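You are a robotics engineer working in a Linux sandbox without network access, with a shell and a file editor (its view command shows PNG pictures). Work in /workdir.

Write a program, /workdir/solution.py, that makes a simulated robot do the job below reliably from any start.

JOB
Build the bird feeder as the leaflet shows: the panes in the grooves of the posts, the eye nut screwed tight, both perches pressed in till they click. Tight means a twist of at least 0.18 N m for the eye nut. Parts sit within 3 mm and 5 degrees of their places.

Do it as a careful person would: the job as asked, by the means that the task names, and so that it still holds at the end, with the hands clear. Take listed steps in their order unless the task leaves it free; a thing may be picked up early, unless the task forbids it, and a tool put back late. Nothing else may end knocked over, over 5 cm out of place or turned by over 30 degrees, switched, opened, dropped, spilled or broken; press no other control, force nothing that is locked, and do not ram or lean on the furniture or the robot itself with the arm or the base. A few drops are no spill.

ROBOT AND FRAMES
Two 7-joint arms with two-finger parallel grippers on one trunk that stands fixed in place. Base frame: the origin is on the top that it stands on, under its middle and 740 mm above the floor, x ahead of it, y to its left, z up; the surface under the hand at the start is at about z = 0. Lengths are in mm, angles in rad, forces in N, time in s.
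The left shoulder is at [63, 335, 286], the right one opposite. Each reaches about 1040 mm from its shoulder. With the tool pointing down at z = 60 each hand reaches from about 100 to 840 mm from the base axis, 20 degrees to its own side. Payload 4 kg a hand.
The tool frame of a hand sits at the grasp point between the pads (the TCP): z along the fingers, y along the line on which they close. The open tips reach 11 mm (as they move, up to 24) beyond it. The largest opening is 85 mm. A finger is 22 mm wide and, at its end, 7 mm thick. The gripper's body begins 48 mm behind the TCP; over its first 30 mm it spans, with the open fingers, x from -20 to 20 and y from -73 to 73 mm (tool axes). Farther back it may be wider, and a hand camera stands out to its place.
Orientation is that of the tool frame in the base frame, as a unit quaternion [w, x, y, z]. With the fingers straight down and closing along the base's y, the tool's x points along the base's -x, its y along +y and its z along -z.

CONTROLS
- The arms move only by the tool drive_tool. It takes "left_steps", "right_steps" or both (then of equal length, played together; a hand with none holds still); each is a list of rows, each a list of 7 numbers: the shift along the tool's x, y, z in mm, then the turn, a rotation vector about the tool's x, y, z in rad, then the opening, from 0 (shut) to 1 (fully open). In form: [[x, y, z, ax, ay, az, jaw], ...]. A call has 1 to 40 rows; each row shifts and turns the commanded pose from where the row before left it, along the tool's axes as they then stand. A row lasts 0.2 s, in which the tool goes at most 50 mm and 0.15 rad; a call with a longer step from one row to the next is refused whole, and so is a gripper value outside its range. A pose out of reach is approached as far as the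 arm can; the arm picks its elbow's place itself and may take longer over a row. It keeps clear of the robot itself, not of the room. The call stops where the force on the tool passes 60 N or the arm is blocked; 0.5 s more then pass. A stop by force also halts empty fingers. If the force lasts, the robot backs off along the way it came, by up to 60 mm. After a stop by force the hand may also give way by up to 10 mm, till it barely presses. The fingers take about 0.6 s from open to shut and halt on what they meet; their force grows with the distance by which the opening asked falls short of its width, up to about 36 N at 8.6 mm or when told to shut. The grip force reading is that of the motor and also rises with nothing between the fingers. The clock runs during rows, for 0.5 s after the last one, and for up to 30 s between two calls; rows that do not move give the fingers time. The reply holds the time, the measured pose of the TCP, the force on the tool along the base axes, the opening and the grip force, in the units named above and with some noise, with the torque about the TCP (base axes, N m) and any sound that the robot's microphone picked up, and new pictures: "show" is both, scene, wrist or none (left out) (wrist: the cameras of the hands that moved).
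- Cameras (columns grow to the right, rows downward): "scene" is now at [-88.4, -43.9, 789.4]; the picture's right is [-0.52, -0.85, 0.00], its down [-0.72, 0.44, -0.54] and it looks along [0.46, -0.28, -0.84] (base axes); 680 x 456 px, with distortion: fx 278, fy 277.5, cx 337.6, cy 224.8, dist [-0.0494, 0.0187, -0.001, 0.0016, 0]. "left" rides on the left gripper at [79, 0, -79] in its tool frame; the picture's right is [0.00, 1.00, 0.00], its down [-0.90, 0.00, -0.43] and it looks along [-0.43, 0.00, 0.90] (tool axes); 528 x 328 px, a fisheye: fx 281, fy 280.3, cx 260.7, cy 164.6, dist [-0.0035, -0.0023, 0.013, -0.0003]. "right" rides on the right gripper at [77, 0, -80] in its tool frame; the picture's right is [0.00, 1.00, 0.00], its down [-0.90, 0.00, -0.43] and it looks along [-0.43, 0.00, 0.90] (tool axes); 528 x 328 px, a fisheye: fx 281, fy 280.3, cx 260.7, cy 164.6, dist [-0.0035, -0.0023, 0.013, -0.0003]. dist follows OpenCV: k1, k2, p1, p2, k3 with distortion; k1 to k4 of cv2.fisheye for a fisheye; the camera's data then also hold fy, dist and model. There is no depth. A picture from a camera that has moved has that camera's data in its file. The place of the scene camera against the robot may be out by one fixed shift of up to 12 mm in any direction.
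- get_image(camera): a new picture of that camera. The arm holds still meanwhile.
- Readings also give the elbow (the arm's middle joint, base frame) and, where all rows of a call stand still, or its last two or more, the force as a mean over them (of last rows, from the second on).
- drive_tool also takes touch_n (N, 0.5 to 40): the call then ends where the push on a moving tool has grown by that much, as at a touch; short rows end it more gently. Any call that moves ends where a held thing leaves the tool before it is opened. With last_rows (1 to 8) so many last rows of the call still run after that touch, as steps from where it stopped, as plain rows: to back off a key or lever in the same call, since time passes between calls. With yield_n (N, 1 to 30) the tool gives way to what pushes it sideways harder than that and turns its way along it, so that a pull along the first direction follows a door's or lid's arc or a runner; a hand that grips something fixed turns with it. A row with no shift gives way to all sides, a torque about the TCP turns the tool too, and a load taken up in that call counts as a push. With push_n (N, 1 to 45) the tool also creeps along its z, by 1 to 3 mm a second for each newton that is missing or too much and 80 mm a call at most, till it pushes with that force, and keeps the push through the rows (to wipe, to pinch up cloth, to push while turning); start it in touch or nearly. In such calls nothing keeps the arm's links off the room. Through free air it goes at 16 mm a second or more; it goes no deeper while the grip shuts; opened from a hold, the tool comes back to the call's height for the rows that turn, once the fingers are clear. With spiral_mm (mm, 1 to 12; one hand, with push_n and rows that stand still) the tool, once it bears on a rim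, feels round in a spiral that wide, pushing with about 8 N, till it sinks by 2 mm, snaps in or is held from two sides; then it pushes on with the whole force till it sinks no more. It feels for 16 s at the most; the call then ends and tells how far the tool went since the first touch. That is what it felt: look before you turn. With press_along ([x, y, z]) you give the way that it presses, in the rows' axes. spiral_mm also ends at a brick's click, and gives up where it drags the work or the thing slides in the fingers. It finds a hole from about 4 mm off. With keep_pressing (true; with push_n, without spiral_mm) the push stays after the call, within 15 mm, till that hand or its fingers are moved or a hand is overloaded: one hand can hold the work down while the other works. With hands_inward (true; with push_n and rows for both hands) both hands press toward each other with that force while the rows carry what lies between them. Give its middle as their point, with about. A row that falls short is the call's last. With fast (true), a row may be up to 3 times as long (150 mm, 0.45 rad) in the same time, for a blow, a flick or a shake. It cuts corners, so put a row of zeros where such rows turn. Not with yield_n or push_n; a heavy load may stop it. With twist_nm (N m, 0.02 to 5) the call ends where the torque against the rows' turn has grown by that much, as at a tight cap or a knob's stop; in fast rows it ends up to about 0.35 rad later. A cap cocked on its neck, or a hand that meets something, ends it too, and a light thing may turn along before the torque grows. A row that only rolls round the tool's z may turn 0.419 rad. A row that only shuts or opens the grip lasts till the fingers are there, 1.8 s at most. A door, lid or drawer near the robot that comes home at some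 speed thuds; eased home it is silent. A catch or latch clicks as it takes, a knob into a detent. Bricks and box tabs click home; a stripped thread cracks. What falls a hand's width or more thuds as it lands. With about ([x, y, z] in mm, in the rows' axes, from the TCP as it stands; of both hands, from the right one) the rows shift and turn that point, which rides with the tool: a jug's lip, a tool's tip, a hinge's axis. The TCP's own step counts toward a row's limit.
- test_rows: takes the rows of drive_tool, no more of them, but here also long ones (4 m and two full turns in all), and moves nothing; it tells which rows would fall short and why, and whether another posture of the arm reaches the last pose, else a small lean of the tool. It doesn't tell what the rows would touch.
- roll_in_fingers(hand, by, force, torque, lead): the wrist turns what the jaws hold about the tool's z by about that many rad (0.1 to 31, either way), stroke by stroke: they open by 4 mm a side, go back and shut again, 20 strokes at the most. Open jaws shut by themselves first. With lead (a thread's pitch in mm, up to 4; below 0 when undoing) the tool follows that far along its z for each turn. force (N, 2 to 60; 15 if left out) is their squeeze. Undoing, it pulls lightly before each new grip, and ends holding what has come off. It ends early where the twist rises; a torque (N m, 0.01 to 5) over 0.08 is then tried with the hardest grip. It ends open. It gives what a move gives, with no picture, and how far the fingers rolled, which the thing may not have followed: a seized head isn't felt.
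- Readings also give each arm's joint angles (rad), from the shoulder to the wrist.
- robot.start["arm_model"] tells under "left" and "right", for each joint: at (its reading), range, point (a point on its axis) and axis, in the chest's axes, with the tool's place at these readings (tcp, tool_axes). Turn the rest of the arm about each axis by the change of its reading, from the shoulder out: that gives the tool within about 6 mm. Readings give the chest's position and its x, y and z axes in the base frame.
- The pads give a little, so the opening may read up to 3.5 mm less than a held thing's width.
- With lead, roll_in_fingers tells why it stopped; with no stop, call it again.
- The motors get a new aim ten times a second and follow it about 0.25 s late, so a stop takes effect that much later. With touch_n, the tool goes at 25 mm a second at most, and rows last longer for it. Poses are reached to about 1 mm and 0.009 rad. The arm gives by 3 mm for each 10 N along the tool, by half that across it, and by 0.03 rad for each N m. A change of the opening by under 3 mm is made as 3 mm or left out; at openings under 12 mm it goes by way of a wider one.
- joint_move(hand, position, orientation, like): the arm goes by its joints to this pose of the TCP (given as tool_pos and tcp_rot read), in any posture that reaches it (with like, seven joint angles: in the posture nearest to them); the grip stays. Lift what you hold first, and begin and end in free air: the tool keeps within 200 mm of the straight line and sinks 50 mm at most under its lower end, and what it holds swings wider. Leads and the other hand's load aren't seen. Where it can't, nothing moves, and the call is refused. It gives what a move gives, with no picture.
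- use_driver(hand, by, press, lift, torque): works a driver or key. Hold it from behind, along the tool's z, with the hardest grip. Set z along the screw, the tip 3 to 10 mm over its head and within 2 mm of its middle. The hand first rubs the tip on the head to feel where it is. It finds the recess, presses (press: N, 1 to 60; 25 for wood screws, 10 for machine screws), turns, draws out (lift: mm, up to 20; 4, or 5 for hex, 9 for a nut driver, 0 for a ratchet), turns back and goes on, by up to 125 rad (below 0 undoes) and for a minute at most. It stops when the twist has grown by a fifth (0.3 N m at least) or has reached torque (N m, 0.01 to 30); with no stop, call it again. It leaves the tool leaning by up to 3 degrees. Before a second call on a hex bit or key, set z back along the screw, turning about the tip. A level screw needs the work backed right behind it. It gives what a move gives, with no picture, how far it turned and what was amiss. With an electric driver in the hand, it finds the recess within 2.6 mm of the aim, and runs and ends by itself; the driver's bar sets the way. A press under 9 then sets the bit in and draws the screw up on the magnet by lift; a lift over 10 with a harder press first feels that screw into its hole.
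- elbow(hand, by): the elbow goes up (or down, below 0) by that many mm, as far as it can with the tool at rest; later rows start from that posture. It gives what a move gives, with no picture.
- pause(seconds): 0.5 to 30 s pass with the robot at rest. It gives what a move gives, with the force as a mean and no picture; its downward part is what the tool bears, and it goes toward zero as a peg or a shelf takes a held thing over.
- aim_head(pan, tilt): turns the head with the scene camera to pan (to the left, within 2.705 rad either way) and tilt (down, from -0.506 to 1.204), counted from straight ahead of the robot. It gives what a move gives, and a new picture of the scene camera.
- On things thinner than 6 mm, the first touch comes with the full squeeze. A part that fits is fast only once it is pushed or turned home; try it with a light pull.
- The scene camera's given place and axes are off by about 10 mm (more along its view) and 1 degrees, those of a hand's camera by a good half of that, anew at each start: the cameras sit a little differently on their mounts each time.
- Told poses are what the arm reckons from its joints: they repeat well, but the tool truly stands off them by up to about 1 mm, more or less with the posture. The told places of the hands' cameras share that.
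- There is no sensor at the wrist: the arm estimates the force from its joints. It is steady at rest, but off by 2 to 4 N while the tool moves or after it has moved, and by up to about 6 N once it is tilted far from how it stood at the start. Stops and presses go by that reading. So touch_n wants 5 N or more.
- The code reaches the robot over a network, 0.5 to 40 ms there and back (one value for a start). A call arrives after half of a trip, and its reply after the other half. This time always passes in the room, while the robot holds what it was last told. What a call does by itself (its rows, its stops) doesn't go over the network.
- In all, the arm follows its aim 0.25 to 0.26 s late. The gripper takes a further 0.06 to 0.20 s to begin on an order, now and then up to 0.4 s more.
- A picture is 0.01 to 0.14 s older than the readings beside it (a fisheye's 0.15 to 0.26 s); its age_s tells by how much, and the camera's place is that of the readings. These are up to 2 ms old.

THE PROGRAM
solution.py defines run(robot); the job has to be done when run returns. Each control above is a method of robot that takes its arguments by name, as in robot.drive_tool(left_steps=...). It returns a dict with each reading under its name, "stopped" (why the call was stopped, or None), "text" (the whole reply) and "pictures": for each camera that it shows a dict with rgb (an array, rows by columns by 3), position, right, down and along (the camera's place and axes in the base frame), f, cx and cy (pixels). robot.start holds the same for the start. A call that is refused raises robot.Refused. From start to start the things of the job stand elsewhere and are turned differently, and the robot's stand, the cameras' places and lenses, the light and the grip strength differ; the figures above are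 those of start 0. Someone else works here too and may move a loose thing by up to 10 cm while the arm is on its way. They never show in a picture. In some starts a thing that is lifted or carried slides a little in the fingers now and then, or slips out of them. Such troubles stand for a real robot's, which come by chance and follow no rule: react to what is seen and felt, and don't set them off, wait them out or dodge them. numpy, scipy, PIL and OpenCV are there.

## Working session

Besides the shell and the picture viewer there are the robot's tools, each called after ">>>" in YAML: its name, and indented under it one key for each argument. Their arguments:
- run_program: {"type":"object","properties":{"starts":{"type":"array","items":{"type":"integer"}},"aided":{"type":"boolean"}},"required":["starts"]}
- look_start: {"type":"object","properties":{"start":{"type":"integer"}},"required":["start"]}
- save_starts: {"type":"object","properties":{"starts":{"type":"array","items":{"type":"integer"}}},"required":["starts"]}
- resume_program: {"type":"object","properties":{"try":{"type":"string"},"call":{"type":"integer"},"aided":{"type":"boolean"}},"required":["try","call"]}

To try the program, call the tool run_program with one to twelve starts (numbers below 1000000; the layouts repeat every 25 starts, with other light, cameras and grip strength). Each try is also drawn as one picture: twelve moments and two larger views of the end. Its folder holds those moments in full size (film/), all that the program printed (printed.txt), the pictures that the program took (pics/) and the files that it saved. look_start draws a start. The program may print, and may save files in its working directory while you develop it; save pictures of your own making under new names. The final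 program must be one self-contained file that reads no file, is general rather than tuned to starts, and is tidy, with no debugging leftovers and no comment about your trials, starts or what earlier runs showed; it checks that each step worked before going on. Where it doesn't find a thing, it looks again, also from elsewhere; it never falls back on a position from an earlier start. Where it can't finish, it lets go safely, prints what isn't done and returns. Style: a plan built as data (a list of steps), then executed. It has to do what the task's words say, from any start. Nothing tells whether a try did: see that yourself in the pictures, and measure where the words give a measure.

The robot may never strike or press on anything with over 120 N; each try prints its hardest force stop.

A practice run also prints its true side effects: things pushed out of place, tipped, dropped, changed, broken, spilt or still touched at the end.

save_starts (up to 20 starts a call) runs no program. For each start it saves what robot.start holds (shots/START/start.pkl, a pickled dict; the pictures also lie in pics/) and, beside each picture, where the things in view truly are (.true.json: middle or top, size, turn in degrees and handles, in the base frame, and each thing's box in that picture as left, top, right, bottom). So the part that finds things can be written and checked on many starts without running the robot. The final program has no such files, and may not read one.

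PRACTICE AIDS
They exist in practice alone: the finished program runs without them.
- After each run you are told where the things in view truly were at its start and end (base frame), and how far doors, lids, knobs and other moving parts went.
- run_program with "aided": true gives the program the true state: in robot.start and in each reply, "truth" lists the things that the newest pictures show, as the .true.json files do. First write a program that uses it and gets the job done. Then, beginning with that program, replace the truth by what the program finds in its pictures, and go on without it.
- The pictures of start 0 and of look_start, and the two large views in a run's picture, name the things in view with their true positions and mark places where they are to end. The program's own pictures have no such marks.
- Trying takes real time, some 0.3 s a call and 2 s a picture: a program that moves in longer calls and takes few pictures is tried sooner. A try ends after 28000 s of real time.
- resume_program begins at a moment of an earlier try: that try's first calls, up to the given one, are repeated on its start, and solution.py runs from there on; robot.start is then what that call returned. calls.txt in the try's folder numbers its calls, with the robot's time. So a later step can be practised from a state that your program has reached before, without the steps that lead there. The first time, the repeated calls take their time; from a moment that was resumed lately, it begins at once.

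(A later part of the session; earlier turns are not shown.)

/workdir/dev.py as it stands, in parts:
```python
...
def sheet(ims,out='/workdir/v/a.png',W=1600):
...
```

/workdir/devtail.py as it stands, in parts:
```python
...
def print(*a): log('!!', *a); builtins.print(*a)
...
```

```bash
cd /workdir && cat src/30_vision.py src/35_search.py
```

```text
# ---------------------------------------------------------------- pictures

def tones_of(rgb):
    return np.log((rgb[..., ::2] + 4.0) / (rgb[..., 1:2] + 4.0))


def likeness(tones, colours):
    """How likely these tones are on a thing of these colours."""
    return sum(np.exp(-0.5 * np.sum((tones - (red, blue)) ** 2, axis=-1) / scatter ** 2) / scatter ** 2
               for red, blue, scatter in colours)


def table_tone(pictures):
    """The tone of the wooden table in some pictures, which tells the camera's colour cast."""
    tones = np.vstack([tones_of(cv2.GaussianBlur(picture["rgb"], (0, 0), 1.5)[::3, ::3]).reshape(-1, 2)
                       for picture in pictures])
    tone = np.array([0.33, -0.52])
    for scatter in np.linspace(0.07, 0.03, 12):
        tone = np.average(tones, 0, likeness(tones, [(*tone, scatter)]) + 1e-12)
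    return tone


class View:
    """A picture of a hand's fisheye camera. The mount holds the error of the camera's told place."""

    def __init__(self, picture, tool, gap, mount, cast):
        self.rgb = np.asarray(picture["rgb"], np.float32)
        self.smooth = cv2.GaussianBlur(self.rgb, (0, 0), 0.6)
        self.tones = tones_of(cv2.GaussianBlur(self.rgb, (0, 0), 0.9)) - cast
        self.tones[self.smooth[..., :2].min(2) > 246] = CREAM[:2]   # only the boards are pale enough to burn out
        self.told = shift(*picture["position"])
        axes = np.array([picture[key] for key in ("right", "down", "along")]).T
        self.told[:3, :3] = Rotation.from_matrix(axes).as_matrix()
        self.focal = np.array([picture["f"], picture["fy"]])
        self.centre = np.array([picture["cx"], picture["cy"]])
        self.lens = np.array(picture["dist"])
        self.size = np.array(self.rgb.shape[1::-1])
        self.tool, self.gap, self.mount = tool, gap, mount

    @property
    def camera(self):
        return self.told @ twist(self.mount)

    def _spread(self, angle):
        k, a = self.lens, angle ** 2
        return 1 + a * (k[0] + a * (k[1] + a * (k[2] + a * k[3])))

    def project(self, points, camera=None):
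        local = apply(inv(self.camera if camera is None else camera), points)
        off = np.hypot(local[..., 0], local[..., 1]) + 1e-9
        angle = np.arctan2(off, local[..., 2])
        return local[..., :2] * (angle * self._spread(angle) / off)[..., None] * self.focal + self.centre

    def rays(self, pixels):
        flat = (np.asarray(pixels, float) - self.centre) / self.focal
        seen = np.linalg.norm(flat, axis=-1) + 1e-9
        angle = seen
        for _ in range(6):
            angle = seen / self._spread(angle)
        local = np.concatenate([flat * (np.sin(angle) / seen)[..., None], np.cos(angle)[..., None]], axis=-1)
        return local @ self.camera[:3, :3].T

    def inside(self, pixels, margin=4):
        return np.all((pixels > margin) & (pixels < self.size - 1 - margin), axis=-1)

    def hidden(self, points, others):
        eye = self.camera[:3, 3]
        out = np.zeros(len(points), bool)
        for shape, pose, grow in [(fingers(self.gap), self.tool, 1.0)] + [(*other, 0.5) for other in others]:
            back = inv(pose)
            out |= shape.hides(apply(back, eye), apply(back, points), grow)
        return out

    def compare(self, pixels, shape, others):
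        """For some pixels: how far off the known things are, which of their faces shows, and how much
        rather (0 to 1) the colour is that of the shape than theirs."""
        rays, eye = self.rays(pixels), self.camera[:3, 3]
        columns, rows = pixels.round().astype(int).T
        tones = self.tones[rows, columns]
        depth, face, its = np.full(len(rays), 1e4), np.full(len(rays), -1), likeness(tones, shape.colours)
        past_table = eye[0] - eye[2] * rays[:, 0] / rays[:, 2].clip(None, -1e-3) > TABLE_EDGE
        theirs = likeness(tones, [TABLE_WOOD]) + its * past_table
        for number, (other, pose) in enumerate([(fingers(self.gap), self.tool), *others]):
            far, faces = other.cast(apply(inv(pose), eye), rays @ pose[:3, :3])
            front = far < depth
            depth[front], face[front] = far[front], faces[front] + 10000 * number
            theirs[front] = likeness(tones[front], other.colours)
        return depth, face, its / (its + theirs + 3.0)

    def colouring(self, shape, pose, others):
        """How well the colours bear a shape out, at each point of its core that this picture shows."""
        points = apply(pose, some(shape.core, 150))
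        pixels = self.project(points)
        points, pixels = points[self.inside(pixels)], pixels[self.inside(pixels)]
        depth, _, colour = self.compare(pixels, shape, others)
        return colour[np.linalg.norm(points - self.camera[:3, 3], axis=1) < depth]

    def outline(self, shape, pose, others=()):
        """The marks of a shape that this picture shows: their places on it, pixels, normals and labels."""
        eye = apply(inv(pose), self.camera[:3, 3])
        points, tangents, radii, tapers, labels = np.split(shape.marks, [3, 6, 7, 8], axis=1)
        ahead = np.sum((eye - points) * tangents, axis=1, keepdims=True)
        sight = eye - points - ahead * tangents
        lean = (np.abs(radii) - tapers * ahead) / (np.linalg.norm(sight, axis=1, keepdims=True) + 1e-9)
        outward = np.sign(radii) * unit(np.cross(tangents, sight)) * np.sqrt((1 - lean ** 2).clip(0)) + unit(sight) * lean
        points, tangents = points + np.abs(radii) * outward, unit(tangents - tapers * outward)
        pixels = self.project(apply(pose, points))
        run = self.project(apply(pose, points + 0.1 * tangents)) - pixels
        scale = 0.1 * self.focal[0] / np.linalg.norm(points - eye, axis=1)
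        keep = self.inside(pixels) & (np.linalg.norm(run, axis=1) > 0.12 * scale) & (np.abs(lean[:, 0]) < 1)
        keep[keep] = ~shape.hides(eye, points[keep], -0.12)
        keep[keep] = ~self.hidden(apply(pose, points[keep]), others)
        return points[keep], pixels[keep], unit(run[keep])[:, ::-1] * (1, -1), labels[keep, 0]

    def slopes(self, pixels, normals, reach):
        """How fast the colour changes along the normals, at half-pixel steps: the steps, slopes and their peaks."""
        steps = np.arange(-reach - 1.0, reach + 1.01, 0.5)
        line = pixels[:, None] + steps[:, None] * normals[:, None]
        sideways = normals[:, None, ::-1] * (1, -1)
        colours = sum(cv2.remap(self.smooth, (line + side * sideways).astype(np.float32), None, cv2.INTER_CUBIC,
                                borderMode=cv2.BORDER_REPLICATE) for side in (-1, 0, 1)) / 3
        slope = np.linalg.norm(colours[:, 2:] - colours[:, :-2], axis=2)
        return steps[2:-2], slope, (slope[:, 1:-1] >= slope[:, :-2]) & (slope[:, 1:-1] > slope[:, 2:])

    def edges(self, pixels, normals, reach):
        """How far along its normal the likeliest edge lies from each pixel, and how clear it is (0 to 1)."""
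        steps, slope, peaks = self.slopes(pixels, normals, reach)
        merit = np.sqrt(slope[:, 1:-1]) * peaks * np.exp(-0.5 * (steps / (0.7 * reach)) ** 2)
        rows, best = np.arange(len(pixels)), merit.argmax(1)
        a, b, c = (slope[rows, best + k] for k in range(3))
        offset = steps[best] + 0.25 * ((c - a) / np.maximum(2 * b - a - c, 1e-6)).clip(-1, 1)
        return offset, clearness(b) * (merit.max(1) > 0)


def clearness(slope):
    return ((slope - 3.0) / 12.0).clip(0, 1)


FINGERS = {}


def fingers(gap):
    """The part of the hand that its own camera sees."""
    whole = hand(gap)
    if whole not in FINGERS:
        FINGERS[whole] = Shape()
        FINGERS[whole].solids, FINGERS[whole].balls = whole.solids[:9], whole.balls[:9]
    return FINGERS[whole]


def crowding(pixels, normals, labels):
    """For each mark, the distance across to the nearest other line that runs beside it."""
    room = np.full(len(pixels), 9.0)
    i, j = cKDTree(pixels).query_pairs(12.0, output_type="ndarray").T
    beside = (labels[i] != labels[j]) & (np.abs(np.sum(normals[i] * normals[j], axis=1)) > 0.95)
    i, j = i[beside], j[beside]
    across = np.abs(np.sum((pixels[i] - pixels[j]) * normals[i], axis=1))
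    apart = across > 0.15
    np.minimum.at(room, np.r_[i[apart], j[apart]], np.r_[across[apart], across[apart]])
    return room


def weights_of(pixels, normals, labels):
    """Marks count for less on a long line, and where another line runs close beside them."""
    apart = ((crowding(pixels, normals, labels) - 1.0) / 2.5).clip(0.3, 1)
    return apart * (1 + np.bincount(labels.astype(int))[labels.astype(int)] / 6.0) ** -0.5


def match(view, shape, pose, others, reach):
    """Pairs the marks of a shape with edges in a picture: points, edge pixels, normals, weights and hits."""
    points, pixels, normals, labels = view.outline(shape, pose, others)
    if not len(points):
        return points, pixels, normals, np.zeros(0), np.zeros(0)
    offset, clear = view.edges(pixels, normals, reach)
    return (points, pixels + offset[:, None] * normals, normals, clear * weights_of(pixels, normals, labels),
            (np.abs(offset) < 1.0) * (clear > 0.15))


SCATTER = np.random.default_rng(0).standard_normal((1500, 6)) * np.linspace(0, 1.3, 1500)[:, None] ** 0.3


def sweep(shape, pivot, rest, views, slack, others, reach=24):
    """The step about the pivot that lays the most marks on edges, found by trying many at once."""
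    rates, profiles = [], []
    for view in views:
        points, pixels, normals, labels = view.outline(shape, pivot @ rest, others)
        if len(points):
            moved = [view.project(apply(pivot @ twist(step) @ rest, points)) for step in np.diag(slack / 50)]
            rates.append(50 * np.sum((np.array(moved) - pixels) * normals, axis=2))
            _, slope, peaks = view.slopes(pixels, normals, reach)
            profiles.append(np.sqrt(slope[:, 1:-1].clip(4, 60) - 4) / 6 * peaks * weights_of(pixels, normals, labels)[:, None])
    if not rates:
        return np.zeros(6)
    rates, profiles = np.hstack(rates), np.vstack(profiles).astype(np.float32)
    rows = np.arange(len(profiles))
    best = np.zeros((1, 6))
    for spread, blur, keep in ((1.0, 3.0, 6), (0.3, 2.0, 3), (0.1, 1.4, 1)):
        soft = cv2.filter2D(profiles, -1, np.exp(-0.5 * (np.arange(-8, 9) / blur) ** 2)[None]).clip(None, profiles.max())
        soft -= soft.mean(1, keepdims=True)
        soft[:, [0, -1]] = 0
        trials = np.vstack([best, np.resize(best, SCATTER.shape) + spread * SCATTER])
        columns = (2 * (trials @ rates + reach)).round().clip(0, 4 * reach).astype(int)
        merit = soft[rows, columns].sum(1) - 0.15 * np.sum(trials ** 2, axis=1)
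        best = trials[np.argsort(-merit)[:keep]]
    return best[0] * slack


def solve(residuals, start, slack, softness):
    """Robust least squares about zero; slack is how far each unknown may be expected from it."""
    x = start.copy()
    for _ in range(3):
        r = residuals(x)
        steps = np.diag(slack.clip(None, 1.0) * 1e-3)
        jacobian = np.array([(residuals(x + step)[0] - r[0]) / step.sum() for step in steps]).T
        weight = r[1] ** 2 / (1 + (r[0] / softness) ** 2) / 0.4 ** 2
        normal = jacobian.T @ (jacobian * weight[:, None]) + np.diag(slack ** -2.0)
        x = x - np.linalg.solve(normal, jacobian.T @ (weight * r[0]) + x / slack ** 2)
    return x


def spread(slack):
    return np.r_[slack[:3], np.radians(slack[3:])] + 1e-4


def misses(pairs, pose, mount=None):
    """How far the marks of a shape at this pose lie from the edges that they were paired with, and their weights."""
    offs = [np.sum((view.project(apply(pose, points), None if mount is None else view.told @ twist(mount)) - edges)
                   * normals, axis=1) for view, points, edges, normals, _, _ in pairs]
    return np.concatenate(offs), np.concatenate([pair[4] for pair in pairs])


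def share_found(pairs):
    found = np.concatenate([pair[5] for pair in pairs])
    return found.sum() / max(len(found), 12)


def fit(shape, pose, views, slack, others=(), pivot=None):
    """Refines a pose on the edges in some pictures; returns it and the share of its marks that were found.

    The slack (mm, then degrees) holds along the axes of the pivot, a pose that is the shape's own if left out.
    """
    pivot = pose if pivot is None else pivot
    rest, slack = inv(pivot) @ pose, spread(slack)
    step = sweep(shape, pivot, rest, views, slack, others)
    for reach in (2.5, 1.5, 1.5):
        pairs = [(view, *match(view, shape, pivot @ twist(step) @ rest, others, reach)) for view in views]
        step = solve(lambda x: misses(pairs, pivot @ twist(x) @ rest), step, slack, 0.3 * reach)
    return pivot @ twist(step) @ rest, share_found(pairs)


def fit_mount(shape, pose, views, slack, others, seen):
    """As fit, but it also mends the mount that the views share, in place. Each view has seen the shape at some pose."""
    mount = views[0].mount
    seen = [fit(shape, where, [view], (2, 2, 3, 0.5, 0.5, 1), others)[0] for view, where in zip(views, seen)]
    step, slack = np.r_[np.zeros(6), mount], np.r_[spread(slack), 8, 8, 8, 0.012, 0.012, 0.012]
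    for reach, softness in ((1.5, 8.0), (3.0, 1.0), (2.0, 0.6), (1.5, 0.45)):
        pairs = [(view, *match(view, shape, where, others, reach)) for view, where in zip(views, seen)]
        step = solve(lambda x: misses(pairs, pose @ twist(x), x[6:]), step, slack, softness)
        mount[:] = step[6:]
        seen = [pose @ twist(step)] * len(views)
    return seen[0], share_found(pairs)


def colour_share(shape, pose, views, others):
    """About 1 where the colours show the shape, 0.5 where it is of a colour with what is behind it, 0 where not."""
    colours = np.concatenate([view.colouring(shape, pose, others) for view in views])
    return colours.sum() / max(len(colours), 5)


def support(shape, pose, views, others):
    """How much more of a shape's outline is seen than is missing."""
    total = 0.0
    for view in views:
        _, pixels, normals, labels = view.outline(shape, pose, others)
        if len(pixels):
            offset, clear = view.edges(pixels, normals, 1.5)
            total += np.sum((np.sqrt(clear) * np.exp(-offset ** 2) - 0.5) * weights_of(pixels, normals, labels))
    return total


# ---------------------------------------------------------------- searching for a thing

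CHANCE = np.random.default_rng(1)
BEARINGS, UNSEEN = 8, 0.3
LEVELS = (0.0, BOARD_TOP, BOARD_TOP, DECK)
CLIMB = ((9, 5, 150), (7, 5, 100), (5, 3, 80), (4, 3, 60), (3, 3, 40), (2.5, 1, 36), (2, 1, 30), (1.2, 1, 30))


def on_table(points):
    return np.all((points > (335, -780, -1)) & (points < (TABLE_EDGE, 380, 260)), axis=-1)


class Chart:
    """Half-size maps of what a picture holds beside the known things: a shape's colour, and edges by bearing."""

    def __init__(self, view, shape, others):
        self.view, self.shape = view, shape
        grid = np.stack(np.meshgrid(*(np.arange(0, size - 1, 2.0) for size in view.size)), axis=-1)
        maps = view.compare(grid.reshape(-1, 2), shape, others)
        self.depth, face, self.colour = (np.float32(each).reshape(grid.shape[:2]) for each in maps)
        known = cv2.morphologyEx(face, cv2.MORPH_GRADIENT, np.ones((3, 3))) > 0
        dx, dy = (cv2.Sobel(view.smooth, -1, *order, scale=1 / 8) for order in ((1, 0), (0, 1)))
        slopes = [np.linalg.norm(dy * np.cos(a) - dx * np.sin(a), axis=2) for a in np.arange(BEARINGS) * np.pi / BEARINGS]
        edges = [clearness(slopes[k] - 1.5 * slopes[k - BEARINGS // 2]) for k in range(BEARINGS)]
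        edges = [cv2.resize(edge, known.shape[::-1], interpolation=cv2.INTER_AREA) * ~known for edge in edges]
        self.edges = {width: np.array([np.maximum(cv2.GaussianBlur(cv2.dilate(edge, np.ones((width, width))), (0, 0), 0.4 * width),
                                                  UNSEEN * known) for edge in edges]) for width in (5, 3, 1)}

    def cells(self, points):
        """The pixels of some points, their rows and columns in the maps, and whether the picture shows them."""
        pixels = self.view.project(points)
        columns, rows = np.moveaxis((pixels / 2).round().clip(0, self.view.size // 2 - 1).astype(int), -1, 0)
        far = np.linalg.norm(points - self.view.camera[:3, 3], axis=-1)
        return pixels, rows, columns, self.view.inside(pixels) & (far < self.depth[rows, columns] + 4)

    def colour_at(self, points):
        _, rows, columns, shown = self.cells(points)
        return np.where(shown, self.colour[rows, columns], UNSEEN)

    def colour_merit(self, turns, places):
        return self.colour_at(some(self.shape.core, 10) @ turns.transpose(0, 2, 1) + places[:, None]).mean(1)

    def edge_merit(self, turns, places, width):
        marks = some(self.shape.marks, 24 if width > 1 else 60)
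        points, tangents = (marks[:, k:k + 3] @ turns.transpose(0, 2, 1) for k in (0, 3))
        points += places[:, None]
        points += marks[:, 6:7] * unit(np.cross(tangents, self.view.camera[:3, 3] - points))
        pixels, rows, columns, shown = self.cells(points)
        run = self.view.project(points + tangents) - pixels
        bearings = (np.arctan2(run[..., 1], run[..., 0]) * BEARINGS / np.pi).round().astype(int) % BEARINGS
        return np.where(shown, self.edges[width][bearings, rows, columns], 0.6 * UNSEEN).mean(1)


def scattered(kind, seeds, count, tumbled):
    """Random poses that each cover one of the seeds: at rest on a level, or also slanting and higher up."""
    shape = kind.shape
    slant = CHANCE.normal(size=(count, 3)) * (1, 1, 0) * CHANCE.choice((0, 0.15, 0.5), (count, 1)) * tumbled
    turns = Rotation.from_euler("z", CHANCE.uniform(0, 2 * np.pi, (count, 1))) * Rotation.from_rotvec(slant)
    turns = turns.as_matrix() @ CHANCE.choice(kind.lies if tumbled else [np.eye(4)], count)[:, :3, :3]
    places = CHANCE.choice(seeds, count) - np.einsum("nij,nj->ni", turns, CHANCE.choice(shape.core, count))
    resting = -(turns[:, 2] @ shape.skin[ConvexHull(shape.skin).vertices].T).min(1)
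    resting += CHANCE.choice(LEVELS, count) * bool(kind.grips)
    places[:, 2] = np.where(CHANCE.random(count) < 0.25 * tumbled, np.maximum(places[:, 2], resting), resting)
    return turns, places


def climb(charts, kind, turns, places, tumbled):
    """Shakes each pose about, less and less, and keeps what suits the pictures better."""
    middle, size = (kind.shape.low + kind.shape.high) / 2, np.linalg.norm(kind.shape.high - kind.shape.low)
    freedom = np.array([1, 1, bool(kind.grips), tumbled, tumbled, 1]) / np.repeat([1, 0.4 * size], 3)
    for stride, width, keep in CLIMB:
        steps = CHANCE.normal(size=(len(turns), 30, 6)) * freedom * stride * np.linspace(0, 1.5, 30)[:, None]
        middles = (places + turns @ middle)[:, None] + steps[..., :3]
        turns = Rotation.from_rotvec(steps[..., 3:].reshape(-1, 3)).as_matrix() @ turns.repeat(30, axis=0)
        places = middles.reshape(-1, 3) - turns @ middle
        merits = sum(chart.edge_merit(turns, places, width) + 0.6 * chart.colour_merit(turns, places) for chart in charts)
        best = merits.reshape(-1, 30).argmax(1) + 30 * np.arange(len(steps))
        best = best[np.argsort(-merits[best])[:keep]]
        turns, places = turns[best], places[best]
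    return [np.vstack([np.c_[axes, place], (0, 0, 0, 1)]) for axes, place in zip(turns, places)]


def guesses(kind, views, others, middle, radius, tumbled):
    """Rough poses near a place where the pictures may show a thing of this kind, the likeliest first."""
    charts = [Chart(view, kind.shape, others) for view in views]
    seeds = CHANCE.uniform(-1, 1, (250000, 3)) * (radius, radius, 0) + (*middle[:2], 0)
    seeds[:, 2] = CHANCE.exponential(35 if tumbled else 20, len(seeds))
    seeds = seeds[on_table(seeds)]
    colours = np.prod([chart.colour_at(seeds) for chart in charts], axis=0) ** (1 / len(charts))
    odds = (colours - UNSEEN - 0.03).clip(1e-4) ** 2
    turns, places = scattered(kind, CHANCE.choice(seeds, 3000, p=odds / odds.sum()), 180000 if tumbled else 45000, tumbled)
    merits = sum(chart.colour_merit(turns, places) for chart in charts)
    best = np.argsort(-merits)[:len(merits) // 3]
    turns, places, merits = turns[best], places[best], merits[best]
    merits = 0.6 * merits + sum(chart.edge_merit(turns, places, 5) for chart in charts)
    best = np.argsort(-merits)[:240]
    poses = []
    for pose in climb(charts, kind, turns[best], places[best], tumbled):
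        if len(poses) < 5 and all(apart(kind, pose, other) > 5 for other in poses):
            poses.append(pose)
            yield pose


def apart(kind, a, b):
    """How far two poses of a thing are from each other, at its farthest point."""
    points = some(kind.shape.skin, 30)
    return min(np.linalg.norm(apply(a @ spin, points) - apply(b, points), axis=1).max() for spin in kind.turns)


FAINT, SURE, QUITE_SURE = 0.4, 0.55, 0.7


def sureness(shape, pose, share, views, others):
    """How well both edges and colours bear a fitted pose out (0 to 1). Glass has faint edges but a telling colour."""
    colour = colour_share(shape, pose, views, others)
    return min(share * min(colour / 0.36, 1.0) + 0.35 * max(colour - 0.45, 0) * (shape is PANE), 1.0)


def rests(kind, pose, others):
    """Whether a pose is on the table, on a board with its rests, or against something. Slender things need a prop to stand."""
    heights = apply(pose, kind.shape.skin)[:, 2]
    lies = (heights.mean() if kind.slender else heights.min()) < 20
    propped = lies or any(kind.shape.gap(other, inv(pose) @ where, 4.0) < 4 for other, where in others)
    return propped and heights.min() > -6 or not kind.grips


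def clashes(shape, pose, others):
    return any(other.distance(apply(inv(where) @ pose, shape.core), 0.0) < -2.5 for other, where in others)


def recognise(kind, poses, views, slack, others, guessed=False, margin=0.0):
    """Fits a thing near each of some poses, and then as its twins; returns the best pose and how sure it is.

    The slack is across and up (mm), then in tilt (degrees). A guessed pose may not reach into other things.
    A twin has to suit the pictures better by the margin.
    """
    shape = kind.shape
    middle, size = (shape.low + shape.high) / 2, np.linalg.norm((shape.high - shape.low)[:2])

    def refined(pose, across, up, tilt):
        spin = np.clip(np.degrees(2 * across / size), 3, 20) if pose[2, 2] > 0.9 else 3
        pivot = shift(*apply(pose, middle))
        pose, share = fit(shape, pose, views, (across, across, up, tilt, tilt, spin), others, pivot)
        possible = on_table(apply(pose, middle)) and rests(kind, pose, others) and not (guessed and clashes(shape, pose, others))
        return pose, sureness(shape, pose, share, views, others) * possible

    best = max((refined(pose, *slack) for pose in poses), key=lambda each: each[1], default=(None, 0.0))
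    if kind.twins and best[1] > 0.6 * SURE:
        found = [best] + [refined(best[0] @ twin, min(slack[0], 1.5), *slack[1:])
                          for twin in [UPRIGHT, *kind.twins] if (best[0] @ twin)[2, 2] > -0.7]
        merits = [support(shape, pose, views, others) + margin * (number < 2) - 100 * (pose[2, 2] < -0.7)
                  for number, (pose, _) in enumerate(found)]
        best = found[np.argmax(merits)]
    return best
```

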